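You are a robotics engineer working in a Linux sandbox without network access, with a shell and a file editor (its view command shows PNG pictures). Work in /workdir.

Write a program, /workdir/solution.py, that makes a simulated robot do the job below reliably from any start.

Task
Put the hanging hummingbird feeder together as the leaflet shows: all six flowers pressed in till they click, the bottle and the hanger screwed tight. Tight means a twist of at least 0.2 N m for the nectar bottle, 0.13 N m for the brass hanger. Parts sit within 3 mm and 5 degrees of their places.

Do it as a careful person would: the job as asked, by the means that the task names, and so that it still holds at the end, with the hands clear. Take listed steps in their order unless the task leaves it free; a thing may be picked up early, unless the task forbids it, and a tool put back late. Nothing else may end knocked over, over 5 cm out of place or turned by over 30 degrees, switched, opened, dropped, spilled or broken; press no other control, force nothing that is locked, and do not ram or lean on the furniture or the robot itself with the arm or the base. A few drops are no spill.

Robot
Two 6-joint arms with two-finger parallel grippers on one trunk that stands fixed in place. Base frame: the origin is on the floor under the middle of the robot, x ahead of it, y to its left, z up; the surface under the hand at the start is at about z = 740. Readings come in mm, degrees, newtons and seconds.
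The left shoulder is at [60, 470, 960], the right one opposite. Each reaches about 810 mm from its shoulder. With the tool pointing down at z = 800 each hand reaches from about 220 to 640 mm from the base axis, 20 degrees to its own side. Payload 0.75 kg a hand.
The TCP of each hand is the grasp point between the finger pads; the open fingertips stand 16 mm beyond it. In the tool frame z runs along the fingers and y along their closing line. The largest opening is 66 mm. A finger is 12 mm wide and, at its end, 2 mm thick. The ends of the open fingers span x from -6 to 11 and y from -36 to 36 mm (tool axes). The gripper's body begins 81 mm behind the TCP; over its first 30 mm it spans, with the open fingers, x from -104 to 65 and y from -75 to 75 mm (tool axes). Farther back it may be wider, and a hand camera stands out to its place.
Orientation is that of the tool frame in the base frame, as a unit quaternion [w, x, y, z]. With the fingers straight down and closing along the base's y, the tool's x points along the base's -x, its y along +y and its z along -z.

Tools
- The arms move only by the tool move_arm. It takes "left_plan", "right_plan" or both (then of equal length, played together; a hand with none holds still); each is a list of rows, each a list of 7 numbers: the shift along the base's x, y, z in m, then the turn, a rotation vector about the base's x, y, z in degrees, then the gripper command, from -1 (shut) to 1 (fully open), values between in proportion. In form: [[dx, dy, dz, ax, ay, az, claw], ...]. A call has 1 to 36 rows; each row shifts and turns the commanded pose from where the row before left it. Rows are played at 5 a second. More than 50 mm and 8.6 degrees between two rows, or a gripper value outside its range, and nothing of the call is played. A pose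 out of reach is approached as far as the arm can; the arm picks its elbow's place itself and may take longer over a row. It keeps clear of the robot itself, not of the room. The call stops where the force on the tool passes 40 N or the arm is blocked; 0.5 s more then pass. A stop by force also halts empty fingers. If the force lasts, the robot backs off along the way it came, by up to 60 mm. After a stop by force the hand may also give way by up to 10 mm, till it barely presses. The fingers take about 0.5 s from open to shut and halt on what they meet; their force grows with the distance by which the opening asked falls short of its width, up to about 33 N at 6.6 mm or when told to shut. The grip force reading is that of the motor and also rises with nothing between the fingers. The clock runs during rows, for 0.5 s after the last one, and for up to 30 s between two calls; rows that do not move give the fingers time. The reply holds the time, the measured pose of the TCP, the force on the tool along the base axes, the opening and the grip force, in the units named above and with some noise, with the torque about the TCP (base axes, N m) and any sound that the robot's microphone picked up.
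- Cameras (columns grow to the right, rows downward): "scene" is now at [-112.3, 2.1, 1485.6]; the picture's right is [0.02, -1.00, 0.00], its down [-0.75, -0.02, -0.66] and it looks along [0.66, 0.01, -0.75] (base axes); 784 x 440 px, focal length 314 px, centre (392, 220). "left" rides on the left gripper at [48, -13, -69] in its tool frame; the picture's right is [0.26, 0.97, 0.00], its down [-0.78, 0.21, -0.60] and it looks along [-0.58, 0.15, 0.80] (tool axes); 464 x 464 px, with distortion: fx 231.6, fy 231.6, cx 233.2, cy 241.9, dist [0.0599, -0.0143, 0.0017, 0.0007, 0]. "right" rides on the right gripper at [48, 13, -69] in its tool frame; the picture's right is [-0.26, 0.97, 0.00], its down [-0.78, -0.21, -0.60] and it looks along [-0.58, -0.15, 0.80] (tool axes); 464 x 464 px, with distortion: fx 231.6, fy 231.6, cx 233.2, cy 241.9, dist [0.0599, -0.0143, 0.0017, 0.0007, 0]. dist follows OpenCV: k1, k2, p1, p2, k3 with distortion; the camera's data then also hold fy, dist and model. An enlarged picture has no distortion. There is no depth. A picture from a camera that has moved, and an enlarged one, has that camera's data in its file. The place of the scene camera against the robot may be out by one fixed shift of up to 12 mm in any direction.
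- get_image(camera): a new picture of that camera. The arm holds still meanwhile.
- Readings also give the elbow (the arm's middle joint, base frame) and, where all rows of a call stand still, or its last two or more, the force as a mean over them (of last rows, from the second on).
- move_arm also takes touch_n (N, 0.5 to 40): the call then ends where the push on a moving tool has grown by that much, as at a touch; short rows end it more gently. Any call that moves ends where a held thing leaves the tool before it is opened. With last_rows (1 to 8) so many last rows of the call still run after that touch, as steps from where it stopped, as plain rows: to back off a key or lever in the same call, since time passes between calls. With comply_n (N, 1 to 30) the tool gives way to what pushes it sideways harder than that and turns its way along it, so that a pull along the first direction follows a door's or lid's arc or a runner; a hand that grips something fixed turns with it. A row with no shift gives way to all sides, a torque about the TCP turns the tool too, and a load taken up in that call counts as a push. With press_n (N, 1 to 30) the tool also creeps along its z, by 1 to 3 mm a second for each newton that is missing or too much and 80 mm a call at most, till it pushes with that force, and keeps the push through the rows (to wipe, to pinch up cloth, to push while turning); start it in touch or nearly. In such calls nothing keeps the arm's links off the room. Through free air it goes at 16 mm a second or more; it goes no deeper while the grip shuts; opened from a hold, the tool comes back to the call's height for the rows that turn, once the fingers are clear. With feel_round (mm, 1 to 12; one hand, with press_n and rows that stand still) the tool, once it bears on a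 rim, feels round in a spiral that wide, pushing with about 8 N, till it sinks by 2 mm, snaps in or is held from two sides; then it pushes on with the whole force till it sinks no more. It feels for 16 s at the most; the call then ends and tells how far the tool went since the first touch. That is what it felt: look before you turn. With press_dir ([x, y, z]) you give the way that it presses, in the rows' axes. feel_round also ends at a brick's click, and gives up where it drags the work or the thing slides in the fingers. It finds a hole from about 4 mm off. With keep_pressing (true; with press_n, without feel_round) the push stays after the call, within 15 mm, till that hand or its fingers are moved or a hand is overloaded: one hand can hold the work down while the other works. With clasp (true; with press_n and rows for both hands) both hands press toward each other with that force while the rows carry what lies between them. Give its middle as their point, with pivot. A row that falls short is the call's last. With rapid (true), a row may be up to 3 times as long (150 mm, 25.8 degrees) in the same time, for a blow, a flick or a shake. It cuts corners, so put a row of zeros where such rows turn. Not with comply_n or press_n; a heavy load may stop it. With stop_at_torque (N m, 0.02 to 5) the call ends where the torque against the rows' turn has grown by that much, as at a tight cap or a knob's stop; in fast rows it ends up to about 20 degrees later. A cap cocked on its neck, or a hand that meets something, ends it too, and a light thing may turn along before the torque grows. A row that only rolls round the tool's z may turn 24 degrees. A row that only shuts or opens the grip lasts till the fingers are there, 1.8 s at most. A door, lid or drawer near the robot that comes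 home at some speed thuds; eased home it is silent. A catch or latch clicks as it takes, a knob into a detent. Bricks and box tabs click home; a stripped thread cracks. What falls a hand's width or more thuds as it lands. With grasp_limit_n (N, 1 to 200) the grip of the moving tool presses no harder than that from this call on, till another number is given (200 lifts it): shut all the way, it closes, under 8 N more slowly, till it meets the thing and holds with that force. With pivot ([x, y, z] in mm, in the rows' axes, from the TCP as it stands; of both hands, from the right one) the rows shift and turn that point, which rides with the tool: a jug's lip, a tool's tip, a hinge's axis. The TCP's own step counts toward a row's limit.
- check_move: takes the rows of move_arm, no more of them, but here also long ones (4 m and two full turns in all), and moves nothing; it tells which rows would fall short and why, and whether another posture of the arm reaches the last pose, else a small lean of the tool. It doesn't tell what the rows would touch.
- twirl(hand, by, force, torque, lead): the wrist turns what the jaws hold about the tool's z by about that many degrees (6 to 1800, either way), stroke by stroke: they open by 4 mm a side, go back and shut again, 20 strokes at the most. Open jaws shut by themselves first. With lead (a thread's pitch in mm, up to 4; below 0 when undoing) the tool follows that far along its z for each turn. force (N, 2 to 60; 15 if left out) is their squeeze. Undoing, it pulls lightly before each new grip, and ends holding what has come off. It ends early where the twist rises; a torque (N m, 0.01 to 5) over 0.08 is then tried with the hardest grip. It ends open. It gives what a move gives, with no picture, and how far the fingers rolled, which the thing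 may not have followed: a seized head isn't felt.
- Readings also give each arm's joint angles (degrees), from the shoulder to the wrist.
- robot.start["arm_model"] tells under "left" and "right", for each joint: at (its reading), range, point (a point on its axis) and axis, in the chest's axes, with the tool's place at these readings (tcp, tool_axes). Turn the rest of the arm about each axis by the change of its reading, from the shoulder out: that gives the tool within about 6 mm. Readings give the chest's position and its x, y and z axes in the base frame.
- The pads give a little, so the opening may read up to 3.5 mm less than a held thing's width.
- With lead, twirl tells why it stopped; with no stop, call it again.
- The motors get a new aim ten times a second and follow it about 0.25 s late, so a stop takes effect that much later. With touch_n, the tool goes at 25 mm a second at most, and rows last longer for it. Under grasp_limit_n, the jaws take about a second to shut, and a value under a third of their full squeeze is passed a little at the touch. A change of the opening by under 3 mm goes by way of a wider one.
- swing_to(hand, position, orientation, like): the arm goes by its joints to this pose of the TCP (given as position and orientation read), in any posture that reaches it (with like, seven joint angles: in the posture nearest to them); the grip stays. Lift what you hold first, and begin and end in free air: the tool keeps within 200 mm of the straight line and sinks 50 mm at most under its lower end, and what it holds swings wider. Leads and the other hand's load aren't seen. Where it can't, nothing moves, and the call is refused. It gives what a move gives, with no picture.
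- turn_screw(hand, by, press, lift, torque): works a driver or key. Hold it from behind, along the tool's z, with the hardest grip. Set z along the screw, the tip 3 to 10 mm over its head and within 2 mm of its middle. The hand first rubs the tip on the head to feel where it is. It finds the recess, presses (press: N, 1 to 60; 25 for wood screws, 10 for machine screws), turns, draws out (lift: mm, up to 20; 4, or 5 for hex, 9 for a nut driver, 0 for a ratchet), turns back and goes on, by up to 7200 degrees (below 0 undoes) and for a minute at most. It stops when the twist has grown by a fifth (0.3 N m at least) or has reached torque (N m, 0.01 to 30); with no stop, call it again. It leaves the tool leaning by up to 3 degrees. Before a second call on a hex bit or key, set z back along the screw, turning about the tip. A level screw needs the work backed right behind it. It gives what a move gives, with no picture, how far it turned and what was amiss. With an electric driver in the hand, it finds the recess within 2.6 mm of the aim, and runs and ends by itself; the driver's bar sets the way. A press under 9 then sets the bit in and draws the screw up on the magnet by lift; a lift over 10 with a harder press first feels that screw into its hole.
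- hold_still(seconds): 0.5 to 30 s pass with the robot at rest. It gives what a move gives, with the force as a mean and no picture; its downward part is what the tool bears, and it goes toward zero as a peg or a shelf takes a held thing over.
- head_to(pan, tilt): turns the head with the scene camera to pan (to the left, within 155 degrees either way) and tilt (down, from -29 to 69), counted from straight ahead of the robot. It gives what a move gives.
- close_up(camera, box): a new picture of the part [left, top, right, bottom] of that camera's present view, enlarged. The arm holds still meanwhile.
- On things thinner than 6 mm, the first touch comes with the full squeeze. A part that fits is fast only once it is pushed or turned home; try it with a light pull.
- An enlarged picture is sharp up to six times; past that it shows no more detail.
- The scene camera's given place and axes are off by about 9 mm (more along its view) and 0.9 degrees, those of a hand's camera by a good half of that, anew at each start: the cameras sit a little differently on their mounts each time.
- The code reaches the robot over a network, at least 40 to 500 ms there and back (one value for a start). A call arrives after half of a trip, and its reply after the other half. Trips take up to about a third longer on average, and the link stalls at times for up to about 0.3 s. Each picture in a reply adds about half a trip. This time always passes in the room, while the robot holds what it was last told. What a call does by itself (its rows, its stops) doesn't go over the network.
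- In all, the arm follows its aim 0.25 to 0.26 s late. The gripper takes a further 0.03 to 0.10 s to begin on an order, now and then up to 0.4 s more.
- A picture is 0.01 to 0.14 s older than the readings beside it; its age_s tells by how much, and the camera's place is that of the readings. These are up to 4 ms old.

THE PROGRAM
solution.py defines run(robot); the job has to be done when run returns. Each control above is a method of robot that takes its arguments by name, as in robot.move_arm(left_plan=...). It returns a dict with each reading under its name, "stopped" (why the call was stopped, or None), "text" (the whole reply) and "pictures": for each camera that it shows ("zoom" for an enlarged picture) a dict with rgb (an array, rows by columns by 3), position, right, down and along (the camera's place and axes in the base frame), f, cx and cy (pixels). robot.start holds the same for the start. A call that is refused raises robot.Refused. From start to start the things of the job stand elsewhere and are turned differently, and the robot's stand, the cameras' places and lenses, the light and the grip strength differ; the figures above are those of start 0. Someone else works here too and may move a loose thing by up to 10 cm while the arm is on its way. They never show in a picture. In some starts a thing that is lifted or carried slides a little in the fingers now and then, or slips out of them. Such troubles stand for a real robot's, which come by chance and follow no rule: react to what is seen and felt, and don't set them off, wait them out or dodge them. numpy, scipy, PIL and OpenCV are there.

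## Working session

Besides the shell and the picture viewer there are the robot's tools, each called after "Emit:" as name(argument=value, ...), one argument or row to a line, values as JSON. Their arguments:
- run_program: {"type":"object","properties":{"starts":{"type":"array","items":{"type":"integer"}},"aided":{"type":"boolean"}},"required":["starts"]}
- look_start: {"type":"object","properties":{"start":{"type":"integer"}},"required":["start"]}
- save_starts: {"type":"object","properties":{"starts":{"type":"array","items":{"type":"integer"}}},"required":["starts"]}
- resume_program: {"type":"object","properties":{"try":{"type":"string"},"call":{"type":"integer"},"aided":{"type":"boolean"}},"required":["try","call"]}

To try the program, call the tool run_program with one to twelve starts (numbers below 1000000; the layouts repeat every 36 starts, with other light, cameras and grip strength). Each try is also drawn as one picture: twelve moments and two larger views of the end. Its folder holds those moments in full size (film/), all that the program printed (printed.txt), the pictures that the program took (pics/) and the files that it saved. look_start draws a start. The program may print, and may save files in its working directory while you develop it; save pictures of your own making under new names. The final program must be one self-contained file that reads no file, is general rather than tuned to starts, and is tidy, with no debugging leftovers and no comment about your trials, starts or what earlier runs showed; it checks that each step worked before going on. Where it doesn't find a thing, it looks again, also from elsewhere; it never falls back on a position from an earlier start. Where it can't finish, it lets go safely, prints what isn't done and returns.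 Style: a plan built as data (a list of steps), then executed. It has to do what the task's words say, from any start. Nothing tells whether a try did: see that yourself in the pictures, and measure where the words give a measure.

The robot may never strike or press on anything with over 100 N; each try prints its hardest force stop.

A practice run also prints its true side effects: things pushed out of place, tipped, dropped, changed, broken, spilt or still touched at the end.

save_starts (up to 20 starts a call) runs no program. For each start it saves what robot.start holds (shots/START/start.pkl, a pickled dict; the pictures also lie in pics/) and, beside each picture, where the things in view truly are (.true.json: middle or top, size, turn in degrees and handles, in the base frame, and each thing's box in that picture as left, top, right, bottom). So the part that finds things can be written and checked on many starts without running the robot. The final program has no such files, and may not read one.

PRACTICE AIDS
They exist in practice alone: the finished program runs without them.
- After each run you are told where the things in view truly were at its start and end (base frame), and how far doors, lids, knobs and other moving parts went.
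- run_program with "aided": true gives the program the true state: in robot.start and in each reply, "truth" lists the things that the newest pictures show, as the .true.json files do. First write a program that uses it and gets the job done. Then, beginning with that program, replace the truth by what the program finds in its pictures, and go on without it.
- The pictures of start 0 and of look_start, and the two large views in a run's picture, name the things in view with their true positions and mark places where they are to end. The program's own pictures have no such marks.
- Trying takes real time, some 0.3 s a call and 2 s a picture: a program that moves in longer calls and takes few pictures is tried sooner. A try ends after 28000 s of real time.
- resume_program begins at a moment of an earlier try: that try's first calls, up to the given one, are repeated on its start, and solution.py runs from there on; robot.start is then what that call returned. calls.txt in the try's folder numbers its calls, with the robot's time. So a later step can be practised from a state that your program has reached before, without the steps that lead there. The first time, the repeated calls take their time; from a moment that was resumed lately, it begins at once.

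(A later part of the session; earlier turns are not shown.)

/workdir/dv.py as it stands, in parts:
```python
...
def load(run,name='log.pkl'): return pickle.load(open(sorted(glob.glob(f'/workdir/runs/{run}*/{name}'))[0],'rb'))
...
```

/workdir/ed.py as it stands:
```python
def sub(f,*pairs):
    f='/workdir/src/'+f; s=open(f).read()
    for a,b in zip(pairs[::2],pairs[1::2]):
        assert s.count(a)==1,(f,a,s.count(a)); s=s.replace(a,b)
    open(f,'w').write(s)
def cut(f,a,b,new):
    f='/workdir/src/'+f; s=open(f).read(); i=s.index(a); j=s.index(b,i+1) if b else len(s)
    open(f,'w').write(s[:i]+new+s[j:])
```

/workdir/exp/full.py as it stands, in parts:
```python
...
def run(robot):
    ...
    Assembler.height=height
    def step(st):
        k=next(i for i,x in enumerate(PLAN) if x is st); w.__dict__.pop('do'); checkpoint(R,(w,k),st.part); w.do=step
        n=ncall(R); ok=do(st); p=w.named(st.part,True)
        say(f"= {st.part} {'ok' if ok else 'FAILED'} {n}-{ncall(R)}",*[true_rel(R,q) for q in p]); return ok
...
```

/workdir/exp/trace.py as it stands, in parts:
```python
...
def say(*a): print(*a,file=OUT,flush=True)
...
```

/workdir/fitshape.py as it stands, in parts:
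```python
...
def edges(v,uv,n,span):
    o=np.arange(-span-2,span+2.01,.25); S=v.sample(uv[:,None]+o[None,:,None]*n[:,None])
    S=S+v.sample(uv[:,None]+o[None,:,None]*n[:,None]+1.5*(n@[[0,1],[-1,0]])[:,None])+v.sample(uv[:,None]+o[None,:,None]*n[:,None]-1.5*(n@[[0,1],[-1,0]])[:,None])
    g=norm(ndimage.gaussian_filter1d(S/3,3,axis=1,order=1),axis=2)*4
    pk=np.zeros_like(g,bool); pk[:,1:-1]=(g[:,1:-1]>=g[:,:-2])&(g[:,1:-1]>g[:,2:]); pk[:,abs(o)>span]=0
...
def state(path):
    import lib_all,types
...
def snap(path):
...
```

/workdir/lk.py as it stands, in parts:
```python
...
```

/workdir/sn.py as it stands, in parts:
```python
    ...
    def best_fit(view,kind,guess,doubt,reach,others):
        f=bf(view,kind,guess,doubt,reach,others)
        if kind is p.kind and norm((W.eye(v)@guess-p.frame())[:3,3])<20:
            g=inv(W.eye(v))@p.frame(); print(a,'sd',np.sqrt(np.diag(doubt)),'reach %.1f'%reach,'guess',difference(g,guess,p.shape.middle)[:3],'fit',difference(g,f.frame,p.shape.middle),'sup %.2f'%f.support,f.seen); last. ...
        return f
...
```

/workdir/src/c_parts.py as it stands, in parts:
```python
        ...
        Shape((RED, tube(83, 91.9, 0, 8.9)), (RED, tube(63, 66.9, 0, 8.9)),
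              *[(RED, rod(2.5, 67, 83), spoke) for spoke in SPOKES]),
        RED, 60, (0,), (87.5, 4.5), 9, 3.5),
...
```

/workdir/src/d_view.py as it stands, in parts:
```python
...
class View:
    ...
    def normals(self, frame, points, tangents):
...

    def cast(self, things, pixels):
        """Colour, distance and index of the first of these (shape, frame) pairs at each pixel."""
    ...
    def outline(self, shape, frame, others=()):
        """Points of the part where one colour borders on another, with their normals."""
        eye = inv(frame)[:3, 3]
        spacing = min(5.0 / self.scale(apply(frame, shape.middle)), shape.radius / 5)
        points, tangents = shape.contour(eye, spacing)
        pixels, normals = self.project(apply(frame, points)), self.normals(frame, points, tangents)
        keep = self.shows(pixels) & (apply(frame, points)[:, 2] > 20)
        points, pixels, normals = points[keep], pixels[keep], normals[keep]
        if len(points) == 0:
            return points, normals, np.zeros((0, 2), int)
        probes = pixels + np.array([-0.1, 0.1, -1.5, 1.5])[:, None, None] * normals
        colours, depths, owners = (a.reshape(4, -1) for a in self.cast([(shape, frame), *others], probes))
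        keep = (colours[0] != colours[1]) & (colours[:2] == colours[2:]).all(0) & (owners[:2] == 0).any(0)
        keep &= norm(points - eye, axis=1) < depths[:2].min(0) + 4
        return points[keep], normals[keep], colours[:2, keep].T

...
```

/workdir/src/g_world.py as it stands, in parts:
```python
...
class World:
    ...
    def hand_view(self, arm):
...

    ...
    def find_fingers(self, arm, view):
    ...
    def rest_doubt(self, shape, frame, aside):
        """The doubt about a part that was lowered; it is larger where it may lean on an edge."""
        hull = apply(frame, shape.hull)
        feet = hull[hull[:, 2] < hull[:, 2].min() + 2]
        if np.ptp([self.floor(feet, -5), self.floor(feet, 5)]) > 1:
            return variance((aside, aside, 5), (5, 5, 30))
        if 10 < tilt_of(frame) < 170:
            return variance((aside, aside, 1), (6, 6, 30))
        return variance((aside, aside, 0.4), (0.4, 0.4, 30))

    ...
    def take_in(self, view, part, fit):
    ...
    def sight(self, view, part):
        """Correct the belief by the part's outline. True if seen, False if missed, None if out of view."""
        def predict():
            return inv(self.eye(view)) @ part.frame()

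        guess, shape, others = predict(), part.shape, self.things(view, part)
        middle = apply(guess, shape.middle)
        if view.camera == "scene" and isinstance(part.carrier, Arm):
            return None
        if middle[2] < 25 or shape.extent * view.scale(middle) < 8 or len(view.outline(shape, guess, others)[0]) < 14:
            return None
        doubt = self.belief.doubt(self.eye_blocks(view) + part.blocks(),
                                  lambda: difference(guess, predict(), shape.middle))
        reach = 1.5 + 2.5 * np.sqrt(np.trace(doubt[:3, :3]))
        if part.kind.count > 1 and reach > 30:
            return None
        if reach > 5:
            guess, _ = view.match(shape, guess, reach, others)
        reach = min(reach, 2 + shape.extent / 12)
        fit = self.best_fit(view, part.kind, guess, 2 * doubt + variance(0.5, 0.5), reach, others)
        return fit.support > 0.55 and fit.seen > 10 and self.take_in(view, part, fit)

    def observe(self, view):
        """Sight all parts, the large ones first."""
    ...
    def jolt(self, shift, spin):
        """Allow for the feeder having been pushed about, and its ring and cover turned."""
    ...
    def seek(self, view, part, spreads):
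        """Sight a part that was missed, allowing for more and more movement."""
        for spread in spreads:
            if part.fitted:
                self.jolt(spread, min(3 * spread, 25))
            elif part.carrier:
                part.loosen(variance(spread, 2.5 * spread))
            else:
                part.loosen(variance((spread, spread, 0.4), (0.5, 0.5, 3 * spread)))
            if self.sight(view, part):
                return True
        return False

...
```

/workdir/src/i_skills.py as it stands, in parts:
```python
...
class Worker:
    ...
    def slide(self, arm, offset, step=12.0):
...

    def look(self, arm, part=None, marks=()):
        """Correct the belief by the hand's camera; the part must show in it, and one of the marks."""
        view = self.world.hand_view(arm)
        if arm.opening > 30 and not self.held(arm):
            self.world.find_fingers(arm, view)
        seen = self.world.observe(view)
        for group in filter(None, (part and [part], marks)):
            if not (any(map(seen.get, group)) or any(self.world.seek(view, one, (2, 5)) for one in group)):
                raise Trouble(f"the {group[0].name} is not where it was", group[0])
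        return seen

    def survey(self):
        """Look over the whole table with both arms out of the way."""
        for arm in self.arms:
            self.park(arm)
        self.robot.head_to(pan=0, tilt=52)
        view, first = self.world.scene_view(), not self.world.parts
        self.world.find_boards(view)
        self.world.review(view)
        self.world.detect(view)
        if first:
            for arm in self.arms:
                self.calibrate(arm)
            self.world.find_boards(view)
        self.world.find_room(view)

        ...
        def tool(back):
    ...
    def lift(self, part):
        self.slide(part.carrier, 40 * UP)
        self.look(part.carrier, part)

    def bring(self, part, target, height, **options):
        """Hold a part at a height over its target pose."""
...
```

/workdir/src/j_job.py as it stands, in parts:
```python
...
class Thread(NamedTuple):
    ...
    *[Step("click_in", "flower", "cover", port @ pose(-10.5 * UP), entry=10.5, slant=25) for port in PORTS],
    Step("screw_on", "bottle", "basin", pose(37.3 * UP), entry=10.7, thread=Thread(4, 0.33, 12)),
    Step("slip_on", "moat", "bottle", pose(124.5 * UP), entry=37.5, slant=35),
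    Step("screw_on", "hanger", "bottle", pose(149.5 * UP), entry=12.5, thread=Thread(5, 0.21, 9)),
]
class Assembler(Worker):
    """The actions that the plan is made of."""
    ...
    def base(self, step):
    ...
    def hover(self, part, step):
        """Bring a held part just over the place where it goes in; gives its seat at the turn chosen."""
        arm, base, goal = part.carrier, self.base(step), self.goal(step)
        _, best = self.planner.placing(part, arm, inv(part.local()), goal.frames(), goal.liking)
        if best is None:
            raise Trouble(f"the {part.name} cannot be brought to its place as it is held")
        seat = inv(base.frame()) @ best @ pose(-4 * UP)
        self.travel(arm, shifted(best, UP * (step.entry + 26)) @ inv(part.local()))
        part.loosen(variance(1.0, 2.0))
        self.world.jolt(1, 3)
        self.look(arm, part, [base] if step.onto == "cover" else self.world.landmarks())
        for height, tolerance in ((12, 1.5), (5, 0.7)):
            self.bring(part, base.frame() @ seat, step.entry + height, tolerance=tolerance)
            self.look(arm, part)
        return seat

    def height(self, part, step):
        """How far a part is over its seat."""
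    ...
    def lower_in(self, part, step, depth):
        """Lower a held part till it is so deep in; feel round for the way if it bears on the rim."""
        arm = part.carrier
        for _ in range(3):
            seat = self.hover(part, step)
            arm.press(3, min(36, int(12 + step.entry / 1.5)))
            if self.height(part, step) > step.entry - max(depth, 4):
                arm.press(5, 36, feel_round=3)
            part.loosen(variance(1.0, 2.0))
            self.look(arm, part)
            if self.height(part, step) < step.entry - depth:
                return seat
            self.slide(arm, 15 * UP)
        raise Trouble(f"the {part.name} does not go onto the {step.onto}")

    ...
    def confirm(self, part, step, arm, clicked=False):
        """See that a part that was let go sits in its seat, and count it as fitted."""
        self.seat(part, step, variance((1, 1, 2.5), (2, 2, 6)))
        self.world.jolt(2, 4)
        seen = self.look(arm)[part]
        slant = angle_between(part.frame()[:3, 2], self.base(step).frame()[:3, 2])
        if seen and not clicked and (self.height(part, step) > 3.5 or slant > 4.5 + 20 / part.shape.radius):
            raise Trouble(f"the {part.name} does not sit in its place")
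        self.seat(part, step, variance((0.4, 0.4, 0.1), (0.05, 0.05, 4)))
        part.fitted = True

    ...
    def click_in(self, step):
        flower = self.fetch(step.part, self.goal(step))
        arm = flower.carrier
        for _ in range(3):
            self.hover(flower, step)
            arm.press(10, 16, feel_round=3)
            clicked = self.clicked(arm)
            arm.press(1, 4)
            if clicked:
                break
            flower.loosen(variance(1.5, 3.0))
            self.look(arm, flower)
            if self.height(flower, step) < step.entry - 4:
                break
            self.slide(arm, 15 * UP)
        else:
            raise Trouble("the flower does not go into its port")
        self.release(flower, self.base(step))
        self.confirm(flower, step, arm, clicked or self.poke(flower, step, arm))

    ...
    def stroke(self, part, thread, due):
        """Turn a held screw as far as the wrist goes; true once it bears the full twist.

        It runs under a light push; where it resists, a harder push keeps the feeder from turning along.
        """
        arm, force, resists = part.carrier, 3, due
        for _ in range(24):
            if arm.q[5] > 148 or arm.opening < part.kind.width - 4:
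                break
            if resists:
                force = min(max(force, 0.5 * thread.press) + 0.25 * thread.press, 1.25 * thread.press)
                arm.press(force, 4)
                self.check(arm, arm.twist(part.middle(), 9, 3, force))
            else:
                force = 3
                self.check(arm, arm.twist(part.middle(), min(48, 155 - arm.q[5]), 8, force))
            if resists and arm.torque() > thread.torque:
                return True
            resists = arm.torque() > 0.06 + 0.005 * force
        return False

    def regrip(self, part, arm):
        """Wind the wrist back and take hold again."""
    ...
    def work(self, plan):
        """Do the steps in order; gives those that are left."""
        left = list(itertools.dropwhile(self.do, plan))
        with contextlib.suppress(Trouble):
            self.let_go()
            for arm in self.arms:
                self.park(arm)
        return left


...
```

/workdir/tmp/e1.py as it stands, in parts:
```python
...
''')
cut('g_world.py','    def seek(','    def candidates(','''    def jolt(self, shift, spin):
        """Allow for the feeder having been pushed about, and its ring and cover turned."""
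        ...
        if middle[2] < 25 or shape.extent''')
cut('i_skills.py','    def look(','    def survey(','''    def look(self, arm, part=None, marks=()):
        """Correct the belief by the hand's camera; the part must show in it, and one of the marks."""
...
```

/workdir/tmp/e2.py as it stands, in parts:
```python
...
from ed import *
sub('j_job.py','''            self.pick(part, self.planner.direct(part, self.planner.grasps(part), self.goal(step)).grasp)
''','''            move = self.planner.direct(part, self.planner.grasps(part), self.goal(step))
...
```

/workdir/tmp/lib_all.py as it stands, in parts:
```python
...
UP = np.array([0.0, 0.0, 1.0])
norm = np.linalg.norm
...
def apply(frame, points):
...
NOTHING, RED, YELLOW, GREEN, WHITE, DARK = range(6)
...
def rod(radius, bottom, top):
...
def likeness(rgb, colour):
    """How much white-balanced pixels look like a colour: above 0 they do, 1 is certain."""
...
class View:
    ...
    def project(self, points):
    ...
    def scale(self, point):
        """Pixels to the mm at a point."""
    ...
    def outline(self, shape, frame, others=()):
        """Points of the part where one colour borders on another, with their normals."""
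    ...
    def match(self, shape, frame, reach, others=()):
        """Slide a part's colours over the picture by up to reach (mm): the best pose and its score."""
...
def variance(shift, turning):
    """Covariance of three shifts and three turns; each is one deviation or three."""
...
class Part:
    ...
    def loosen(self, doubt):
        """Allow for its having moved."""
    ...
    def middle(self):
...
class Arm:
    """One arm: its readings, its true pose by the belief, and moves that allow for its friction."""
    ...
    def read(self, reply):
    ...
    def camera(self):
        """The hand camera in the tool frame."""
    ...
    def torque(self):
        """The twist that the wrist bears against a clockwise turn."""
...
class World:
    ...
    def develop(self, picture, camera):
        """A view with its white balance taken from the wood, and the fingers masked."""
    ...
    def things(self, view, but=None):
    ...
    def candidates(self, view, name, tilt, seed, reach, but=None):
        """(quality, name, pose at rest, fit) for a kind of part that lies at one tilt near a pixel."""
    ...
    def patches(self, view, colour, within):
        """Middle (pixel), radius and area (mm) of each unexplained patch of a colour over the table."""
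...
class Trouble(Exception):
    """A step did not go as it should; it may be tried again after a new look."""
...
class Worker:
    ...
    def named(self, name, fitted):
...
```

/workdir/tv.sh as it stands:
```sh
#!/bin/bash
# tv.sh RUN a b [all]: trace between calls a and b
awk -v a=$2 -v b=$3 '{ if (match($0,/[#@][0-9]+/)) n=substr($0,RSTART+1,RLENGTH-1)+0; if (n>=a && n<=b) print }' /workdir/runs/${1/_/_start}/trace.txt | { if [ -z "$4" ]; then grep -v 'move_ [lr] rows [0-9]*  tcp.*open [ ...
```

View /workdir/tmp/m.png

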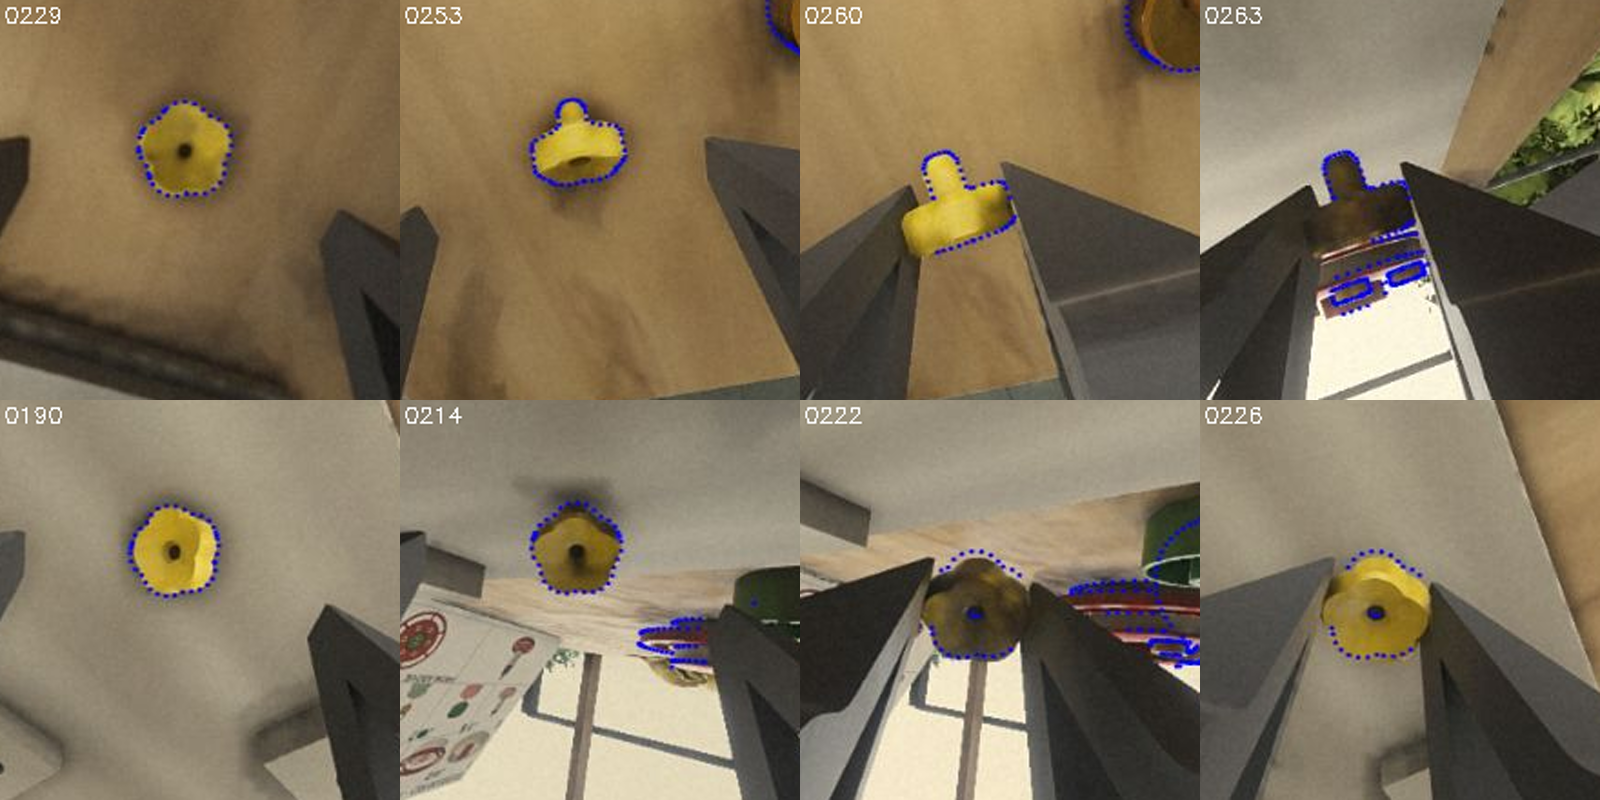

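```bash
cd /workdir; cat > sc.sh <<'E'
#!/bin/bash
# sc.sh RUN: strokes in brief: force:torque ...
awk '/^screw_on/{printf "\n%s:",$2} /^stroke/{s=1; printf " ["} s&&/#[0-9]+ move/{ match($0,/rows [0-9]+/); r=substr($0,RSTART+5,RLENGTH-5); match($0,/press_n.: [0-9.]+/); p=substr($0,RSTART+10,RLENGTH-10); match($0,/ T [-0-9.]+/); t=substr($0,RSTART+3,RLENGTH-3); if (r!=4) printf "%s%.0f ",(p+0>3?sprintf("p%.0f:",p):""),t*100; if (/stopped/) printf "STOP "} s&&/height/{printf "h%s %s]",$2,$6; s=0} END{print ""}' /workdir/runs/${1/_/_start}/trace.txt
E
chmod +x sc.sh; for s in 5 10 1; do ./sc.sh 024_$s; done;  ./tv.sh 024_10 583 586; ./tv.sh 024_10 615 617;  python3 lk.py 024_10:585,617 024_5:620 024_1:710
```

```text
bottle: [1 4 2 4 9 p9:-1 1 2 h3.8 r0z865t0] [3 -2 2 8 p9:2 8 p9:9 3 h1.6 r0z862t0] [2 -2 2 8 p9:2 6 7 3 h-1.0 r0z860t0] [8 p9:7 9 p9:-1 10 p9:4 46 p9:68 h-3.2 r1z858t0]
hanger: [-1 2 7 5 5 4 4 h2.4 r0z951t0] [-2 -3 7 2 1 1 h2.6 r0z950t0] [-1 -0 4 4 2 -1 2 h1.2 r0z948t0] [4 2 7 2 3 2 0 h-0.5 r0z947t0] [-1 3 4 -1 8 p7:13 p9:19 p11:31 h-1.6 r0z947t0]

bottle: [10 p9:12 p12:10 7 5 1 1 3 h3.2 r0z865t0] [-2 6 -0 6 9 p9:6 7 2 h0.8 r0z862t0] [3 8 p9:6 7 8 p9:-0 -0 2 h-0.2 r2z861t1] [10 p9:12 p12:16 p15:11 9 p9:9 6 14 p9:48 h-4.3 r0z858t0]
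hanger: [4 6 5 2 1 -2 h3.2 r4z952t1] [2 1 7 4 6 3 3 h1.6 r0z949t0] [6 7 6 3 3 6 -1 h-1.0 r0z948t0] [-2 1 7 2 4 6 2 h-1.6 r0z947t0] [4 3 6 4 19 p7:7 49 p7:32 h-3.0 r0z947t0]
hanger: [16 p7:10 p9:25 h-0.2 r0z947t0]

bottle: [5 -1 5 14 p9:4 11 p9:5 10 h4.2 r0z865t0] [0 8 p9:8 10 p9:1 14 p9:-1 5 3 h1.9 r0z862t0] [7 6 7 10 p9:6 11 p9:2 3 h-1.5 r0z860t0] [6 5 7 33 p9:64 h-2.1 r0z858t0]
hanger: [4 0 2 3 3 1 2 h3.0 r1z951t0] [3 1 4 4 2 7 2 h2.9 r0z950t0] [4 4 3 2 6 6 6 h1.0 r0z949t0] [3 -1 3 -2 -0 3 5 h0.4 r0z947t0] [2 4 2 6 18 p7:28 h-0.7 r1z947t0]
confirm hanger left @584
look#585 l RIN BOT COV MOA HAN FLO FLO FLO
bot [0.1,-2.4,0.2] tilt 0.0/0 | moa [0.7,-2.7,1.6] tilt 0.0/0 | han [-1.8,-3.2,5.3] tilt 1.9/0
height 4.9 entry 12.5 true r0z947t0
= TROUBLE @585 in confirm: the hanger does not sit in its place
recover @585
let_go @585
confirm hanger left @616
look#617 l RIN BOT COV MOA han
bot [0.3,-1,0.1] tilt 0.0/0 | moa [1,-2.3,1.5] tilt 0.0/0 | han [0.4,-1,0.4] tilt 0.0/0
= hanger ok 445-617 r0z947t0
let_go @617
```

View /workdir/tmp/m.png

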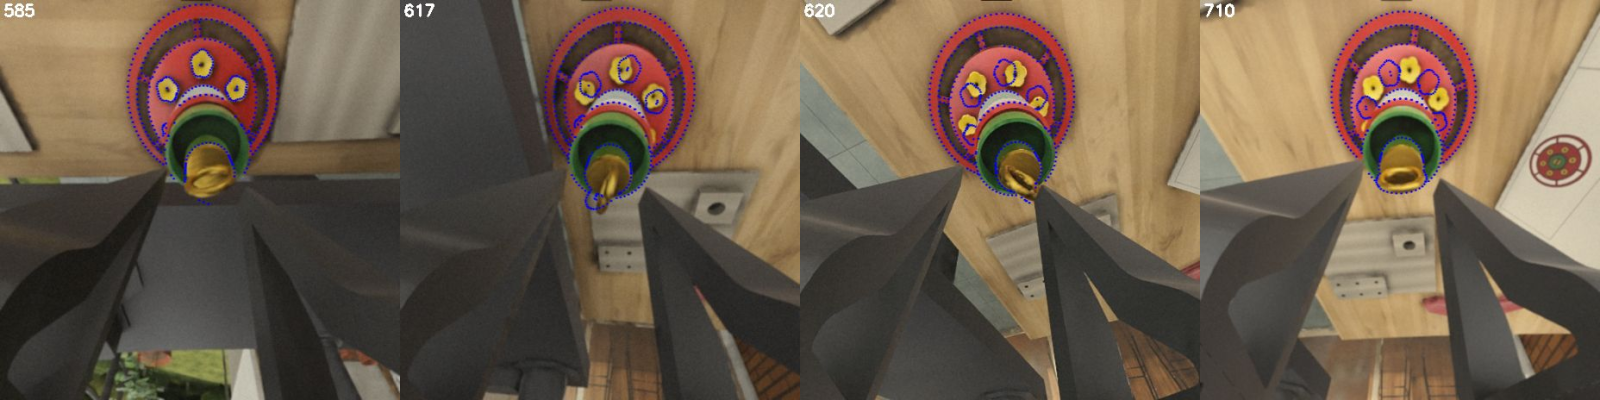

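```bash
cd /workdir; cat > tmp/e3.py <<'E'
import sys; sys.path.insert(0,'/workdir')
from ed import *
cut('d_view.py','        probes = pixels + np.array([-0.1','        return points[keep], normals[keep]','''        things, across = [(shape, frame), *others], np.array([-1, 1])[:, None, None] * normals
        colours, depths, owners = (a.reshape(2, -1) for a in self.cast(things, pixels + 0.1 * across))
        width = np.where((colours == WHITE) & (owners > 0), 6.0, 1.5)
        farther = self.cast(things, pixels + width[..., None] * across)[0].reshape(2, -1)
        keep = (colours[0] != colours[1]) & (colours == farther).all(0) & (owners == 0).any(0)
        keep &= norm(points - eye, axis=1) < depths.min(0) + 4
''')
sub('d_view.py','colours[:2, keep].T','colours[:, keep].T')
sub('c_parts.py','rod(2.5, 67, 83)','rod(2.9, 67, 83)')
sub('g_world.py','''            return variance((aside, aside, 1), (6, 6, 30))
''','''            spin = np.r_[0, 0, 0, 10 * frame[:3, 2]]
            return variance((aside, aside, 1), (2.5, 2.5, 30)) + np.outer(spin, spin)
''','''        for spread in spreads:
            if part.fitted:''','''        before = self.belief.covariance.copy()
        for spread in spreads:
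            if part.fitted:''','''                return True
        return False

    def landmarks''','''                return True
        self.belief.covariance = before
        return False

    def landmarks''')
cut('i_skills.py','    def look(','    def survey(','''    def look(self, arm, *needed):
        """Correct the belief by the hand's camera. One of the needed parts must show in it, unless all are hidden."""
        view, held = self.world.hand_view(arm), self.held(arm)
        if arm.opening > 30 and not held:
            self.world.find_fingers(arm, view)
        seen = self.world.observe(view)
        if held and not seen[held]:
            seen[held] = self.world.seek(view, held, (2, 5))
        missed = [part for part in needed if seen[part] is False]
        if missed and not any(map(seen.get, needed)) and not any(self.world.seek(view, part, (2, 5)) for part in missed):
            raise Trouble(f"the {missed[0].name} is not where it was", missed[0])
        return seen

''')
sub('i_skills.py','''        self.slide(part.carrier, 40 * UP)
        self.look(part.carrier, part)
''','''        self.slide(part.carrier, 40 * UP)
        self.look(part.carrier)
''','''        part.loosen(variance(1.0, 2.0))
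        self.look(arm, part)
        frame =''','''        part.loosen(variance(1.0, 2.0))
        self.look(arm)
        frame =''','''            with contextlib.suppress(Trouble):
                self.look(arm, part)
''','''            self.look(arm)
''')
sub('j_job.py','''        self.look(arm, part, [base] if step.onto == "cover" else self.world.landmarks())
        for height, tolerance in ((12, 1.5), (5, 0.7)):
            self.bring(part, base.frame() @ seat, step.entry + height, tolerance=tolerance)
            self.look(arm, part)
        return seat
''','''        marks = [mark for mark in self.world.parts if mark.fitted and base in (mark, mark.carrier)]
        sightings = [self.look(arm, *marks)[part]]
        for height, tolerance in ((12, 1.5), (5, 0.7)):
            self.bring(part, base.frame() @ seat, step.entry + height, tolerance=tolerance)
            sightings.append(self.look(arm)[part])
        if not any(sightings):
            raise Trouble(f"the {part.name} has shifted in the fingers")
''','''; gives its seat at the turn chosen."""''','''."""''','''            seat = self.hover(part, step)
''','''            self.hover(part, step)
''','''            self.look(arm, part)
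            if self.height(part, step) < step.entry - depth:
                return seat
''','''            self.look(arm)
            if -7 < self.height(part, step) < step.entry - depth:
                return
''','''            self.look(arm, flower)
''','''            self.look(arm)
''','''variance((1, 1, 2.5), (2, 2, 6)))
        self.world.jolt(2, 4)
        seen = self.look(arm)[part]
''','''variance((1, 1, 2.5), (2, 2, 15)))
        self.world.jolt(2, 4)
        self.look(arm, *[part] * (not clicked))
''','if seen and not clicked and (','if not clicked and (',
'Thread(4, 0.33, 12)','Thread(4, 0.40, 12)','Thread(5, 0.21, 9)','Thread(5, 0.23, 10)',
'min(48, 155 - arm.q[5]), 8, force','min(32, 155 - arm.q[5]), 8, force','for _ in range(24):','for _ in range(30):')
s=open('/workdir/exp/full.py').read()
s=s.replace('''    def step(st):''','''    def rel():
        y={t['name'].split()[-1]:t['yaw'] for t in R.truth}; return f"rel {(y.get('bottle',0)-y.get('basin',0))%360:.0f}/{(y.get('hanger',0)-y.get('bottle',0))%360:.0f}"
    tw=Arm.twist
    def twist(a,*x): r=tw(a,*x); say('     twist',f'{x[3]:.0f} {a.torque():.2f}',rel()); return r
    Arm.twist=twist
    cf=Assembler.confirm
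    def confirm(s,p,*x):
        if p.kind.screwed: say('     after',rel())
        return cf(s,p,*x)
    Assembler.confirm=confirm
    def step(st):''')
open('/workdir/exp/full.py','w').write(s)
open('/workdir/sc.sh','w').write('''#!/bin/bash
# sc.sh RUN...: the last twists of each screw: force:torque(relative yaw)
for r in "$@"; do echo -n "$r "; awk '/^screw_on/{k=($2=="bottle")?1:2; n=0; m=0; s=0; printf " %s",$2} /^stroke/{s++} /^     twist/{split($5,y,"/"); n++; L[n]=sprintf("p%s:%.0f(%s)",$2,$3*100,y[k]); if($3>m)m=$3} /^     after/{split($3,y,"/"); printf " %ds max %.2f",s,m; for(i=n-3;i<=n;i++) if(i>0) printf " %s",L[i]; printf " -> %s;",y[k]} END{print ""}' /workdir/runs/${r/_/_start}/trace.txt; done
''')
E
python3 tmp/e3.py; cat > t13.py <<'E'
from sn import *
for f in sorted(glob.glob(f'runs/{sys.argv[1]}*/snap*.gz')):
    W,v=snap(f); a=W.arms[v.camera]; sup={}; bf=W.best_fit; cur=[None]; sg=W.sight
    def sight(view,p): cur[0]=p; return sg(view,p)
    def best_fit(*x): r=bf(*x); sup[cur[0]]=r; return r
    W.sight,W.best_fit=sight,best_fit
    s=W.observe(v); m=[p for p,x in s.items() if x is not None and not x and p.name!='basin' and norm(p.middle()-a.tool()[:3,3])<p.shape.extent+45]
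    if m: print(f[14:-3].replace('/snap',':'),*[f"{p.name[:3]}{'*'*(p.carrier is a)}{'+'*p.fitted} {sup[p].support:.2f}/{sup[p].seen}"+(' sought' if W.seek(v,p,(2,5)) else '') for p in m],end='; ')
E
python3 t13.py 024
```

```text
1:136 rin+ 0.38/9; 1:147 rin+ 0.32/10; 1:239 bot 0.44/34; 1:241 bot 0.16/16; 1:334 cov+ 0.38/5 sought; 1:337 cov+ 0.45/10 sought; 1:390 rin+ 0.46/80 sought cov+ 0.50/13 sought; 1:392 cov+ 0.53/8 sought; 1:79 cov* 0.37/37 sought; 10:125 flo+ 0.90/9; 10:162 cov+ 0.55/17 sought; 10:182 flo* 0.43/12 sought; 10:198 cov+ 0.07/2; 10:211 cov+ 0.52/30 sought; 10:214 rin+ 0.43/74; 10:263 flo* 0.41/15; 10:268 flo* 0.54/14 sought; 10:468 han 0.49/28 sought; 10:491 bot+ 0.35/15 sought; 10:527 moa+ 0.46/18 sought; 10:601 han 0.51/25 sought; 10:61 rin+ 0.62/8; 10:617 han 0.50/36 sought; 10:72 rin+ 0.40/8; 15:113 flo 0.42/17 sought; 15:140 bot 0.00/0 sought; 15:183 cov+ 0.00/0; 15:229 cov+ 0.88/7 sought; 5:173 flo 0.00/0; 5:222 flo* 0.30/7; 5:224 flo* 0.46/13; 5:329 cov+ 0.50/8 sought; 5:499 han* 0.16/5 sought; 5:538 bot+ 0.48/24 sought; 5:620 han 0.43/22 sought; 
```

```bash
cd /workdir; cat > tmp/e4.py <<'E'
import sys; sys.path.insert(0,'/workdir')
from ed import *
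cut('g_world.py','''        if view.camera == "scene" and isinstance''','''        doubt = self.belief.doubt''','''        if middle[2] < 25 or shape.extent * view.scale(middle) < 8:
            return None
        shown = len(view.outline(shape, guess, others)[0])
        if shown < 14 or (view.camera == "scene" and isinstance(part.carrier, Arm)):
            return None
''')
sub('g_world.py','2 * doubt + variance(0.5, 0.5)','2 * doubt + variance(1.3, 0.7)','reach = 1.5 + 2.5 * np.sqrt','reach = 2 + 2.5 * np.sqrt',
'''        return fit.support > 0.55 and fit.seen > 10 and self.take_in(view, part, fit)
''','''        if fit.support > 0.55 and fit.seen > 10 and self.take_in(view, part, fit):
            return True
        return False if shown > 14 + shape.extent / 3 else None
''')
E
python3 tmp/e4.py; python3 t13.py 024; echo; ./tv.sh 024_5 442 446; python3 sn.py 024_10:214:ring 024_10:617:hanger 024_10:527:moat 024_5:538:bottle
```

```text
1:239 bot 0.44/34; 1:241 bot 0.16/16; 1:79 cov* 0.35/35 sought; 10:182 flo* 0.48/12 sought; 10:263 flo* 0.43/16; 10:468 han 0.54/31 sought; 10:491 bot+ 0.38/17 sought; 10:527 moa+ 0.46/18; 10:617 han 0.47/34 sought; 15:113 flo 0.53/21 sought; 5:173 flo 0.00/0; 5:222 flo* 0.33/8; 5:224 flo* 0.42/14; 5:499 han* 0.12/4 sought; 5:620 han 0.38/20 sought; 
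look#442 l RIN BOT COV moa HAN flo flo flo
bot [1.4,3.4,-3.6] tilt 0.4/0
height -3.9 entry 10.7 true r0z858t0
= bottle ok 334-442 r0z858t0
CHECKPOINT 442 moat
slip_on moat @442
pick moat left spin 90 slant -42 cost 18 @442
look#445 l RIN bot cov moa FLO flo FLO FLO FLO
moa [-9.2,-1.7,13.2] tilt 91.0/0
= TROUBLE @445 in pick: the moat is not where it was
recover @445
let_go @445
024_10:214:ring sd [ 1.67  1.66  1.59  0.76  0.74 22.87] reach 5.1 guess [ 3.78 -1.67  4.45] fit [ 3.18 -1.63  1.39  1.19 -0.26  1.05] sup 0.64 129
  -> True True
024_10:617:hanger sd [1.97 1.96 3.88 2.92 2.92 9.24] reach 4.0 guess [-1.04 -1.41  1.25] fit [ 0.11 -0.3   0.39 -0.63  1.15 -2.36] sup 0.47 34
024_10:617:hanger sd [ 3.45  3.44  4.8   7.65  7.65 11.64] reach 4.0 guess [-1.04 -1.41  1.25] fit [ 0.01 -0.26  0.97 -0.86  1.1  32.7 ] sup 0.70 49
  -> False True
024_10:527:moat sd [1.4  1.38 1.64 0.73 0.73 7.3 ] reach 4.2 guess [-0.  0. -0.] fit [-0.21 -0.34  0.22 -0.13  0.04  0.  ] sup 0.46 18
024_10:527:moat sd [3.15 3.14 1.63 0.72 0.73 7.29] reach 4.4 guess [-1.88  0.28  1.34] fit [-0.05 -0.27  0.47 -0.11 -0.13  0.01] sup 0.51 21
024_10:527:moat sd [7.74 7.74 1.63 0.72 0.73 7.29] reach 4.4 guess [-1.88  0.28  1.34] fit [ 0.1  -0.24  0.69 -0.02 -0.39  0.01] sup 0.52 22
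  -> False False
024_5:538:bottle sd [6.08 6.08 1.86 0.79 0.79 5.56] reach 8.8 guess [12.14  6.9   7.47] fit [ 9.    6.07  7.38 -0.67  0.34  0.01] sup 0.48 24
024_5:538:bottle sd [3.12 3.14 1.62 0.73 0.73 5.02] reach 8.8 guess [0. 0. 0.] fit [-0.26  0.18 -0.81  0.09  0.31  0.02] sup 0.84 42
  -> None True
```

View /workdir/tmp/m.png

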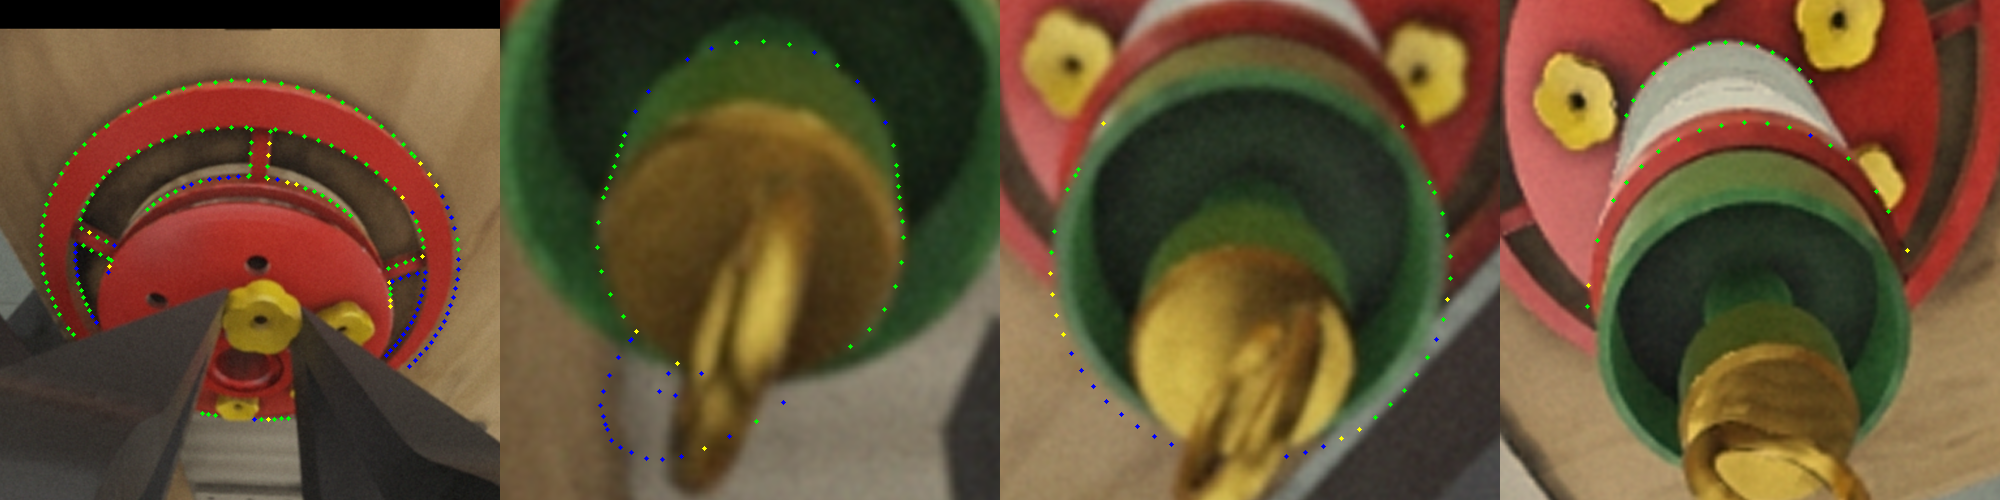

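```bash
cd /workdir; grep -h 'look#[0-9]* s' runs/024_start*/trace.txt | grep -o ' [a-z][a-z][a-z]' | sort | uniq -c | sort -rn | head -5 | tr '\n' ' '; grep -hc 'look#[0-9]* s' runs/024_start*/trace.txt | tr '\n' ' '; grep 'look#[0-9]* s' runs/024_start5/trace.txt | cut -c1-40; python3 - <<'E'
import cv2,numpy as np,glob
ims=[]
for n in (186,210,240):
    im=cv2.imread(f'/workdir/runs/024_start5/look{n:04d}.jpg'); ims.append(cv2.resize(im[400:620,640:940],None,fx=1.7,fy=1.7,interpolation=cv2.INTER_CUBIC))
cv2.imwrite('/workdir/tmp/m.png',np.hstack(ims))
E
```

```text
     24  loo      17  bas      10  flo       2  moa       1  rin 8 6 5 5   look#10 s 
  look#186 s RIN BOT bas COV MOA HAN FLO
  look#210 s RIN BOT bas COV moa HAN FLO
  look#240 s RIN BOT bas COV MOA HAN FLO
  look#458 s RIN BOT bas COV HAN flo flo
```

View /workdir/tmp/m.png

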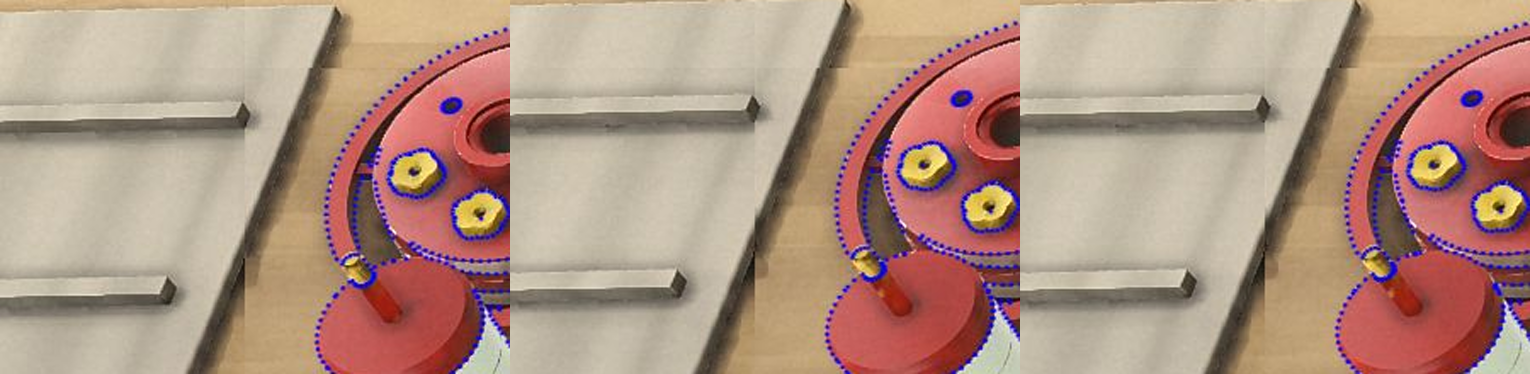

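```bash
cd /workdir; grep -h 'moa' runs/024_start5/trace.txt | grep -o 'moa \[[^|]*' | uniq | head -3;  python3 - <<'E'
import cv2,numpy as np,glob
ims=[]
for n in (10,186,210,458):
    im=cv2.imread(f'/workdir/runs/024_start5/look{n:04d}.jpg'); ims.append(cv2.resize(im[470:600,1040:1170],None,fx=3,fy=3,interpolation=cv2.INTER_CUBIC))
cv2.imwrite('/workdir/tmp/m.png',np.hstack(ims))
E
```

```text
moa [-8.2,1.3,11.9] tilt 84.4/0
moa [-8.1,1.3,11.9] tilt 84.4/0
moa [-9.2,-1.7,13.2] tilt 91.0/0
```

View /workdir/tmp/m.png

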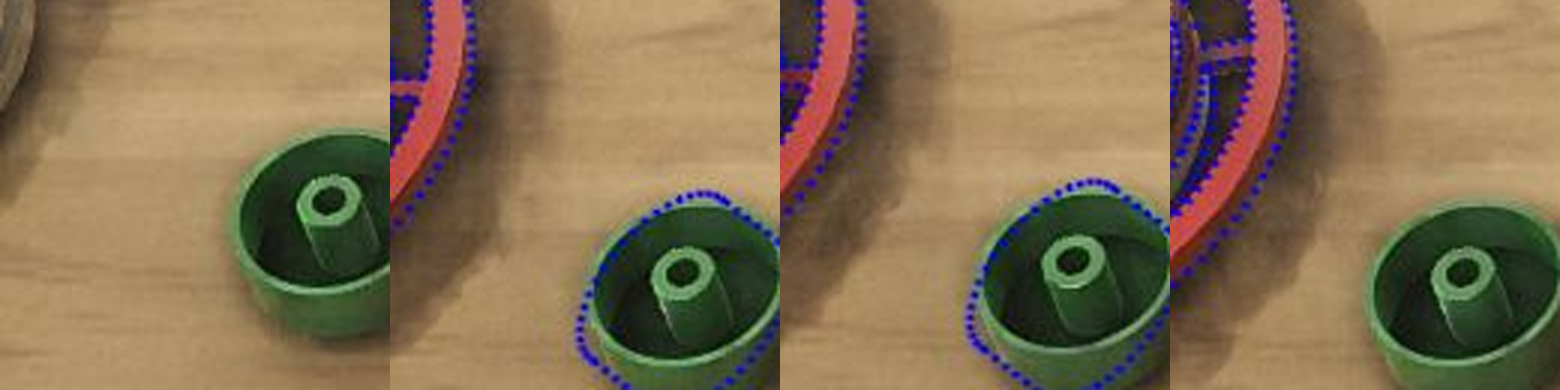

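```bash
cd /workdir; cat >> fitshape.py <<'E'
def surveys(run):
    import json; from PIL import Image
    fs=sorted(glob.glob(f'/workdir/runs/{run}/pics/*_zoom.json')); groups=[]
    for f in fs:
        n=int(os.path.basename(f).split('_')[0])
        if not groups or n!=groups[-1][-1][0]+1: groups.append([])
        groups[-1].append((n,f))
    for g in groups:
        P=[dict(json.load(open(f)),rgb=np.array(Image.open(f[:-4]+'png').convert('RGB'))) for n,f in g]
        rows=len({round(p['cy']) for p in P})
        yield dict(P[0],rgb=np.hstack([np.vstack([p['rgb'] for p in P[i:i+rows]]) for i in range(0,len(P),rows)]))
E
cat > t14.py <<'E'
from sn import *
w,k=state('runs/024_start5/state23.pkl'); W=w.world; v=W.develop(next(surveys('024_start5')),'scene'); ims=[]
m=w.named('moat',False)[0]; W.parts.remove(m)
for seed,radius,area in W.patches(v,GREEN,lambda p:p[0]<790 and abs(p[1]-200)<500):
    print(seed,radius,area)
    for t in (0,90,180):
        for q,n,fr,fit in W.candidates(v,'moat',t,seed,radius+4):
            print(t,'%.2f'%q,'sup %.2f'%fit.support,fit.seen,'match %.2f'%v.match(m.shape,fit.frame,0,W.things(v))[1])
            P,nn,s=v.outline(m.shape,fit.frame); uv=v.project(apply(fit.frame,P)); off,found=v.edges(uv,nn,s,2.5*1.8)
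            o=seed-60; im=cv2.warpAffine(np.clip(v.rgb,0,255).astype(np.uint8)[:,:,::-1],np.array([[3,0,-3*o[0]],[0,3,-3*o[1]]]),(360,360),flags=cv2.INTER_CUBIC)
            for u,f_,d in zip(uv,found,off): cv2.circle(im,tuple(np.round((u-o)*3).astype(int)),2,(0,255,0) if f_ and abs(d)<2.1 else (0,255,255) if f_ else (255,0,0),-1)
            ims.append(im)
    L=cv2.warpAffine(np.clip(128+100*likeness(v.rgb,GREEN),0,255).astype(np.uint8),np.array([[3,0,-3*o[0]],[0,3,-3*o[1]]]),(360,360)); ims.append(np.dstack([L]*3))
cv2.imwrite('tmp/m.png',np.hstack(ims[:5]))
E
python3 t14.py
```

```text
[1178.03  230.37] 9.78314477807162 174.19205758265224Traceback (most recent call last):
  File "/workdir/t14.py", line 13, in <module>
    L=cv2.warpAffine(np.clip(128+100*likeness(v.rgb,GREEN),0,255).astype(np.uint8),np.array([[3,0,-3*o[0]],[0,3,-3*o[1]]]),(360,360)); ims.append(np.dstack([L]*3))
                                                                                                     ^
NameError: name 'o' is not defined. Did you mean: 'os'?
```

View /workdir/tmp/m.png

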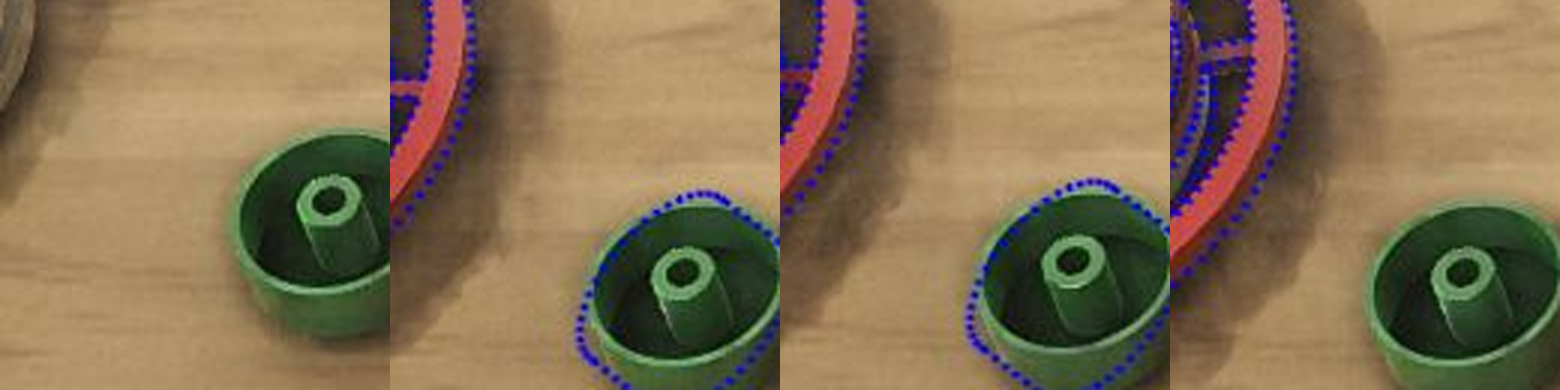

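```bash
cd /workdir; sed -i 's/^    print(seed,radius,area)/    if area<600: continue/' t14.py; python3 t14.py
```

```text
0 0.54 sup 0.60 33 match 0.89
90 0.37 sup 0.48 27 match 0.89
90 0.37 sup 0.49 27 match 0.87
180 0.29 sup 0.36 20 match 0.91
```

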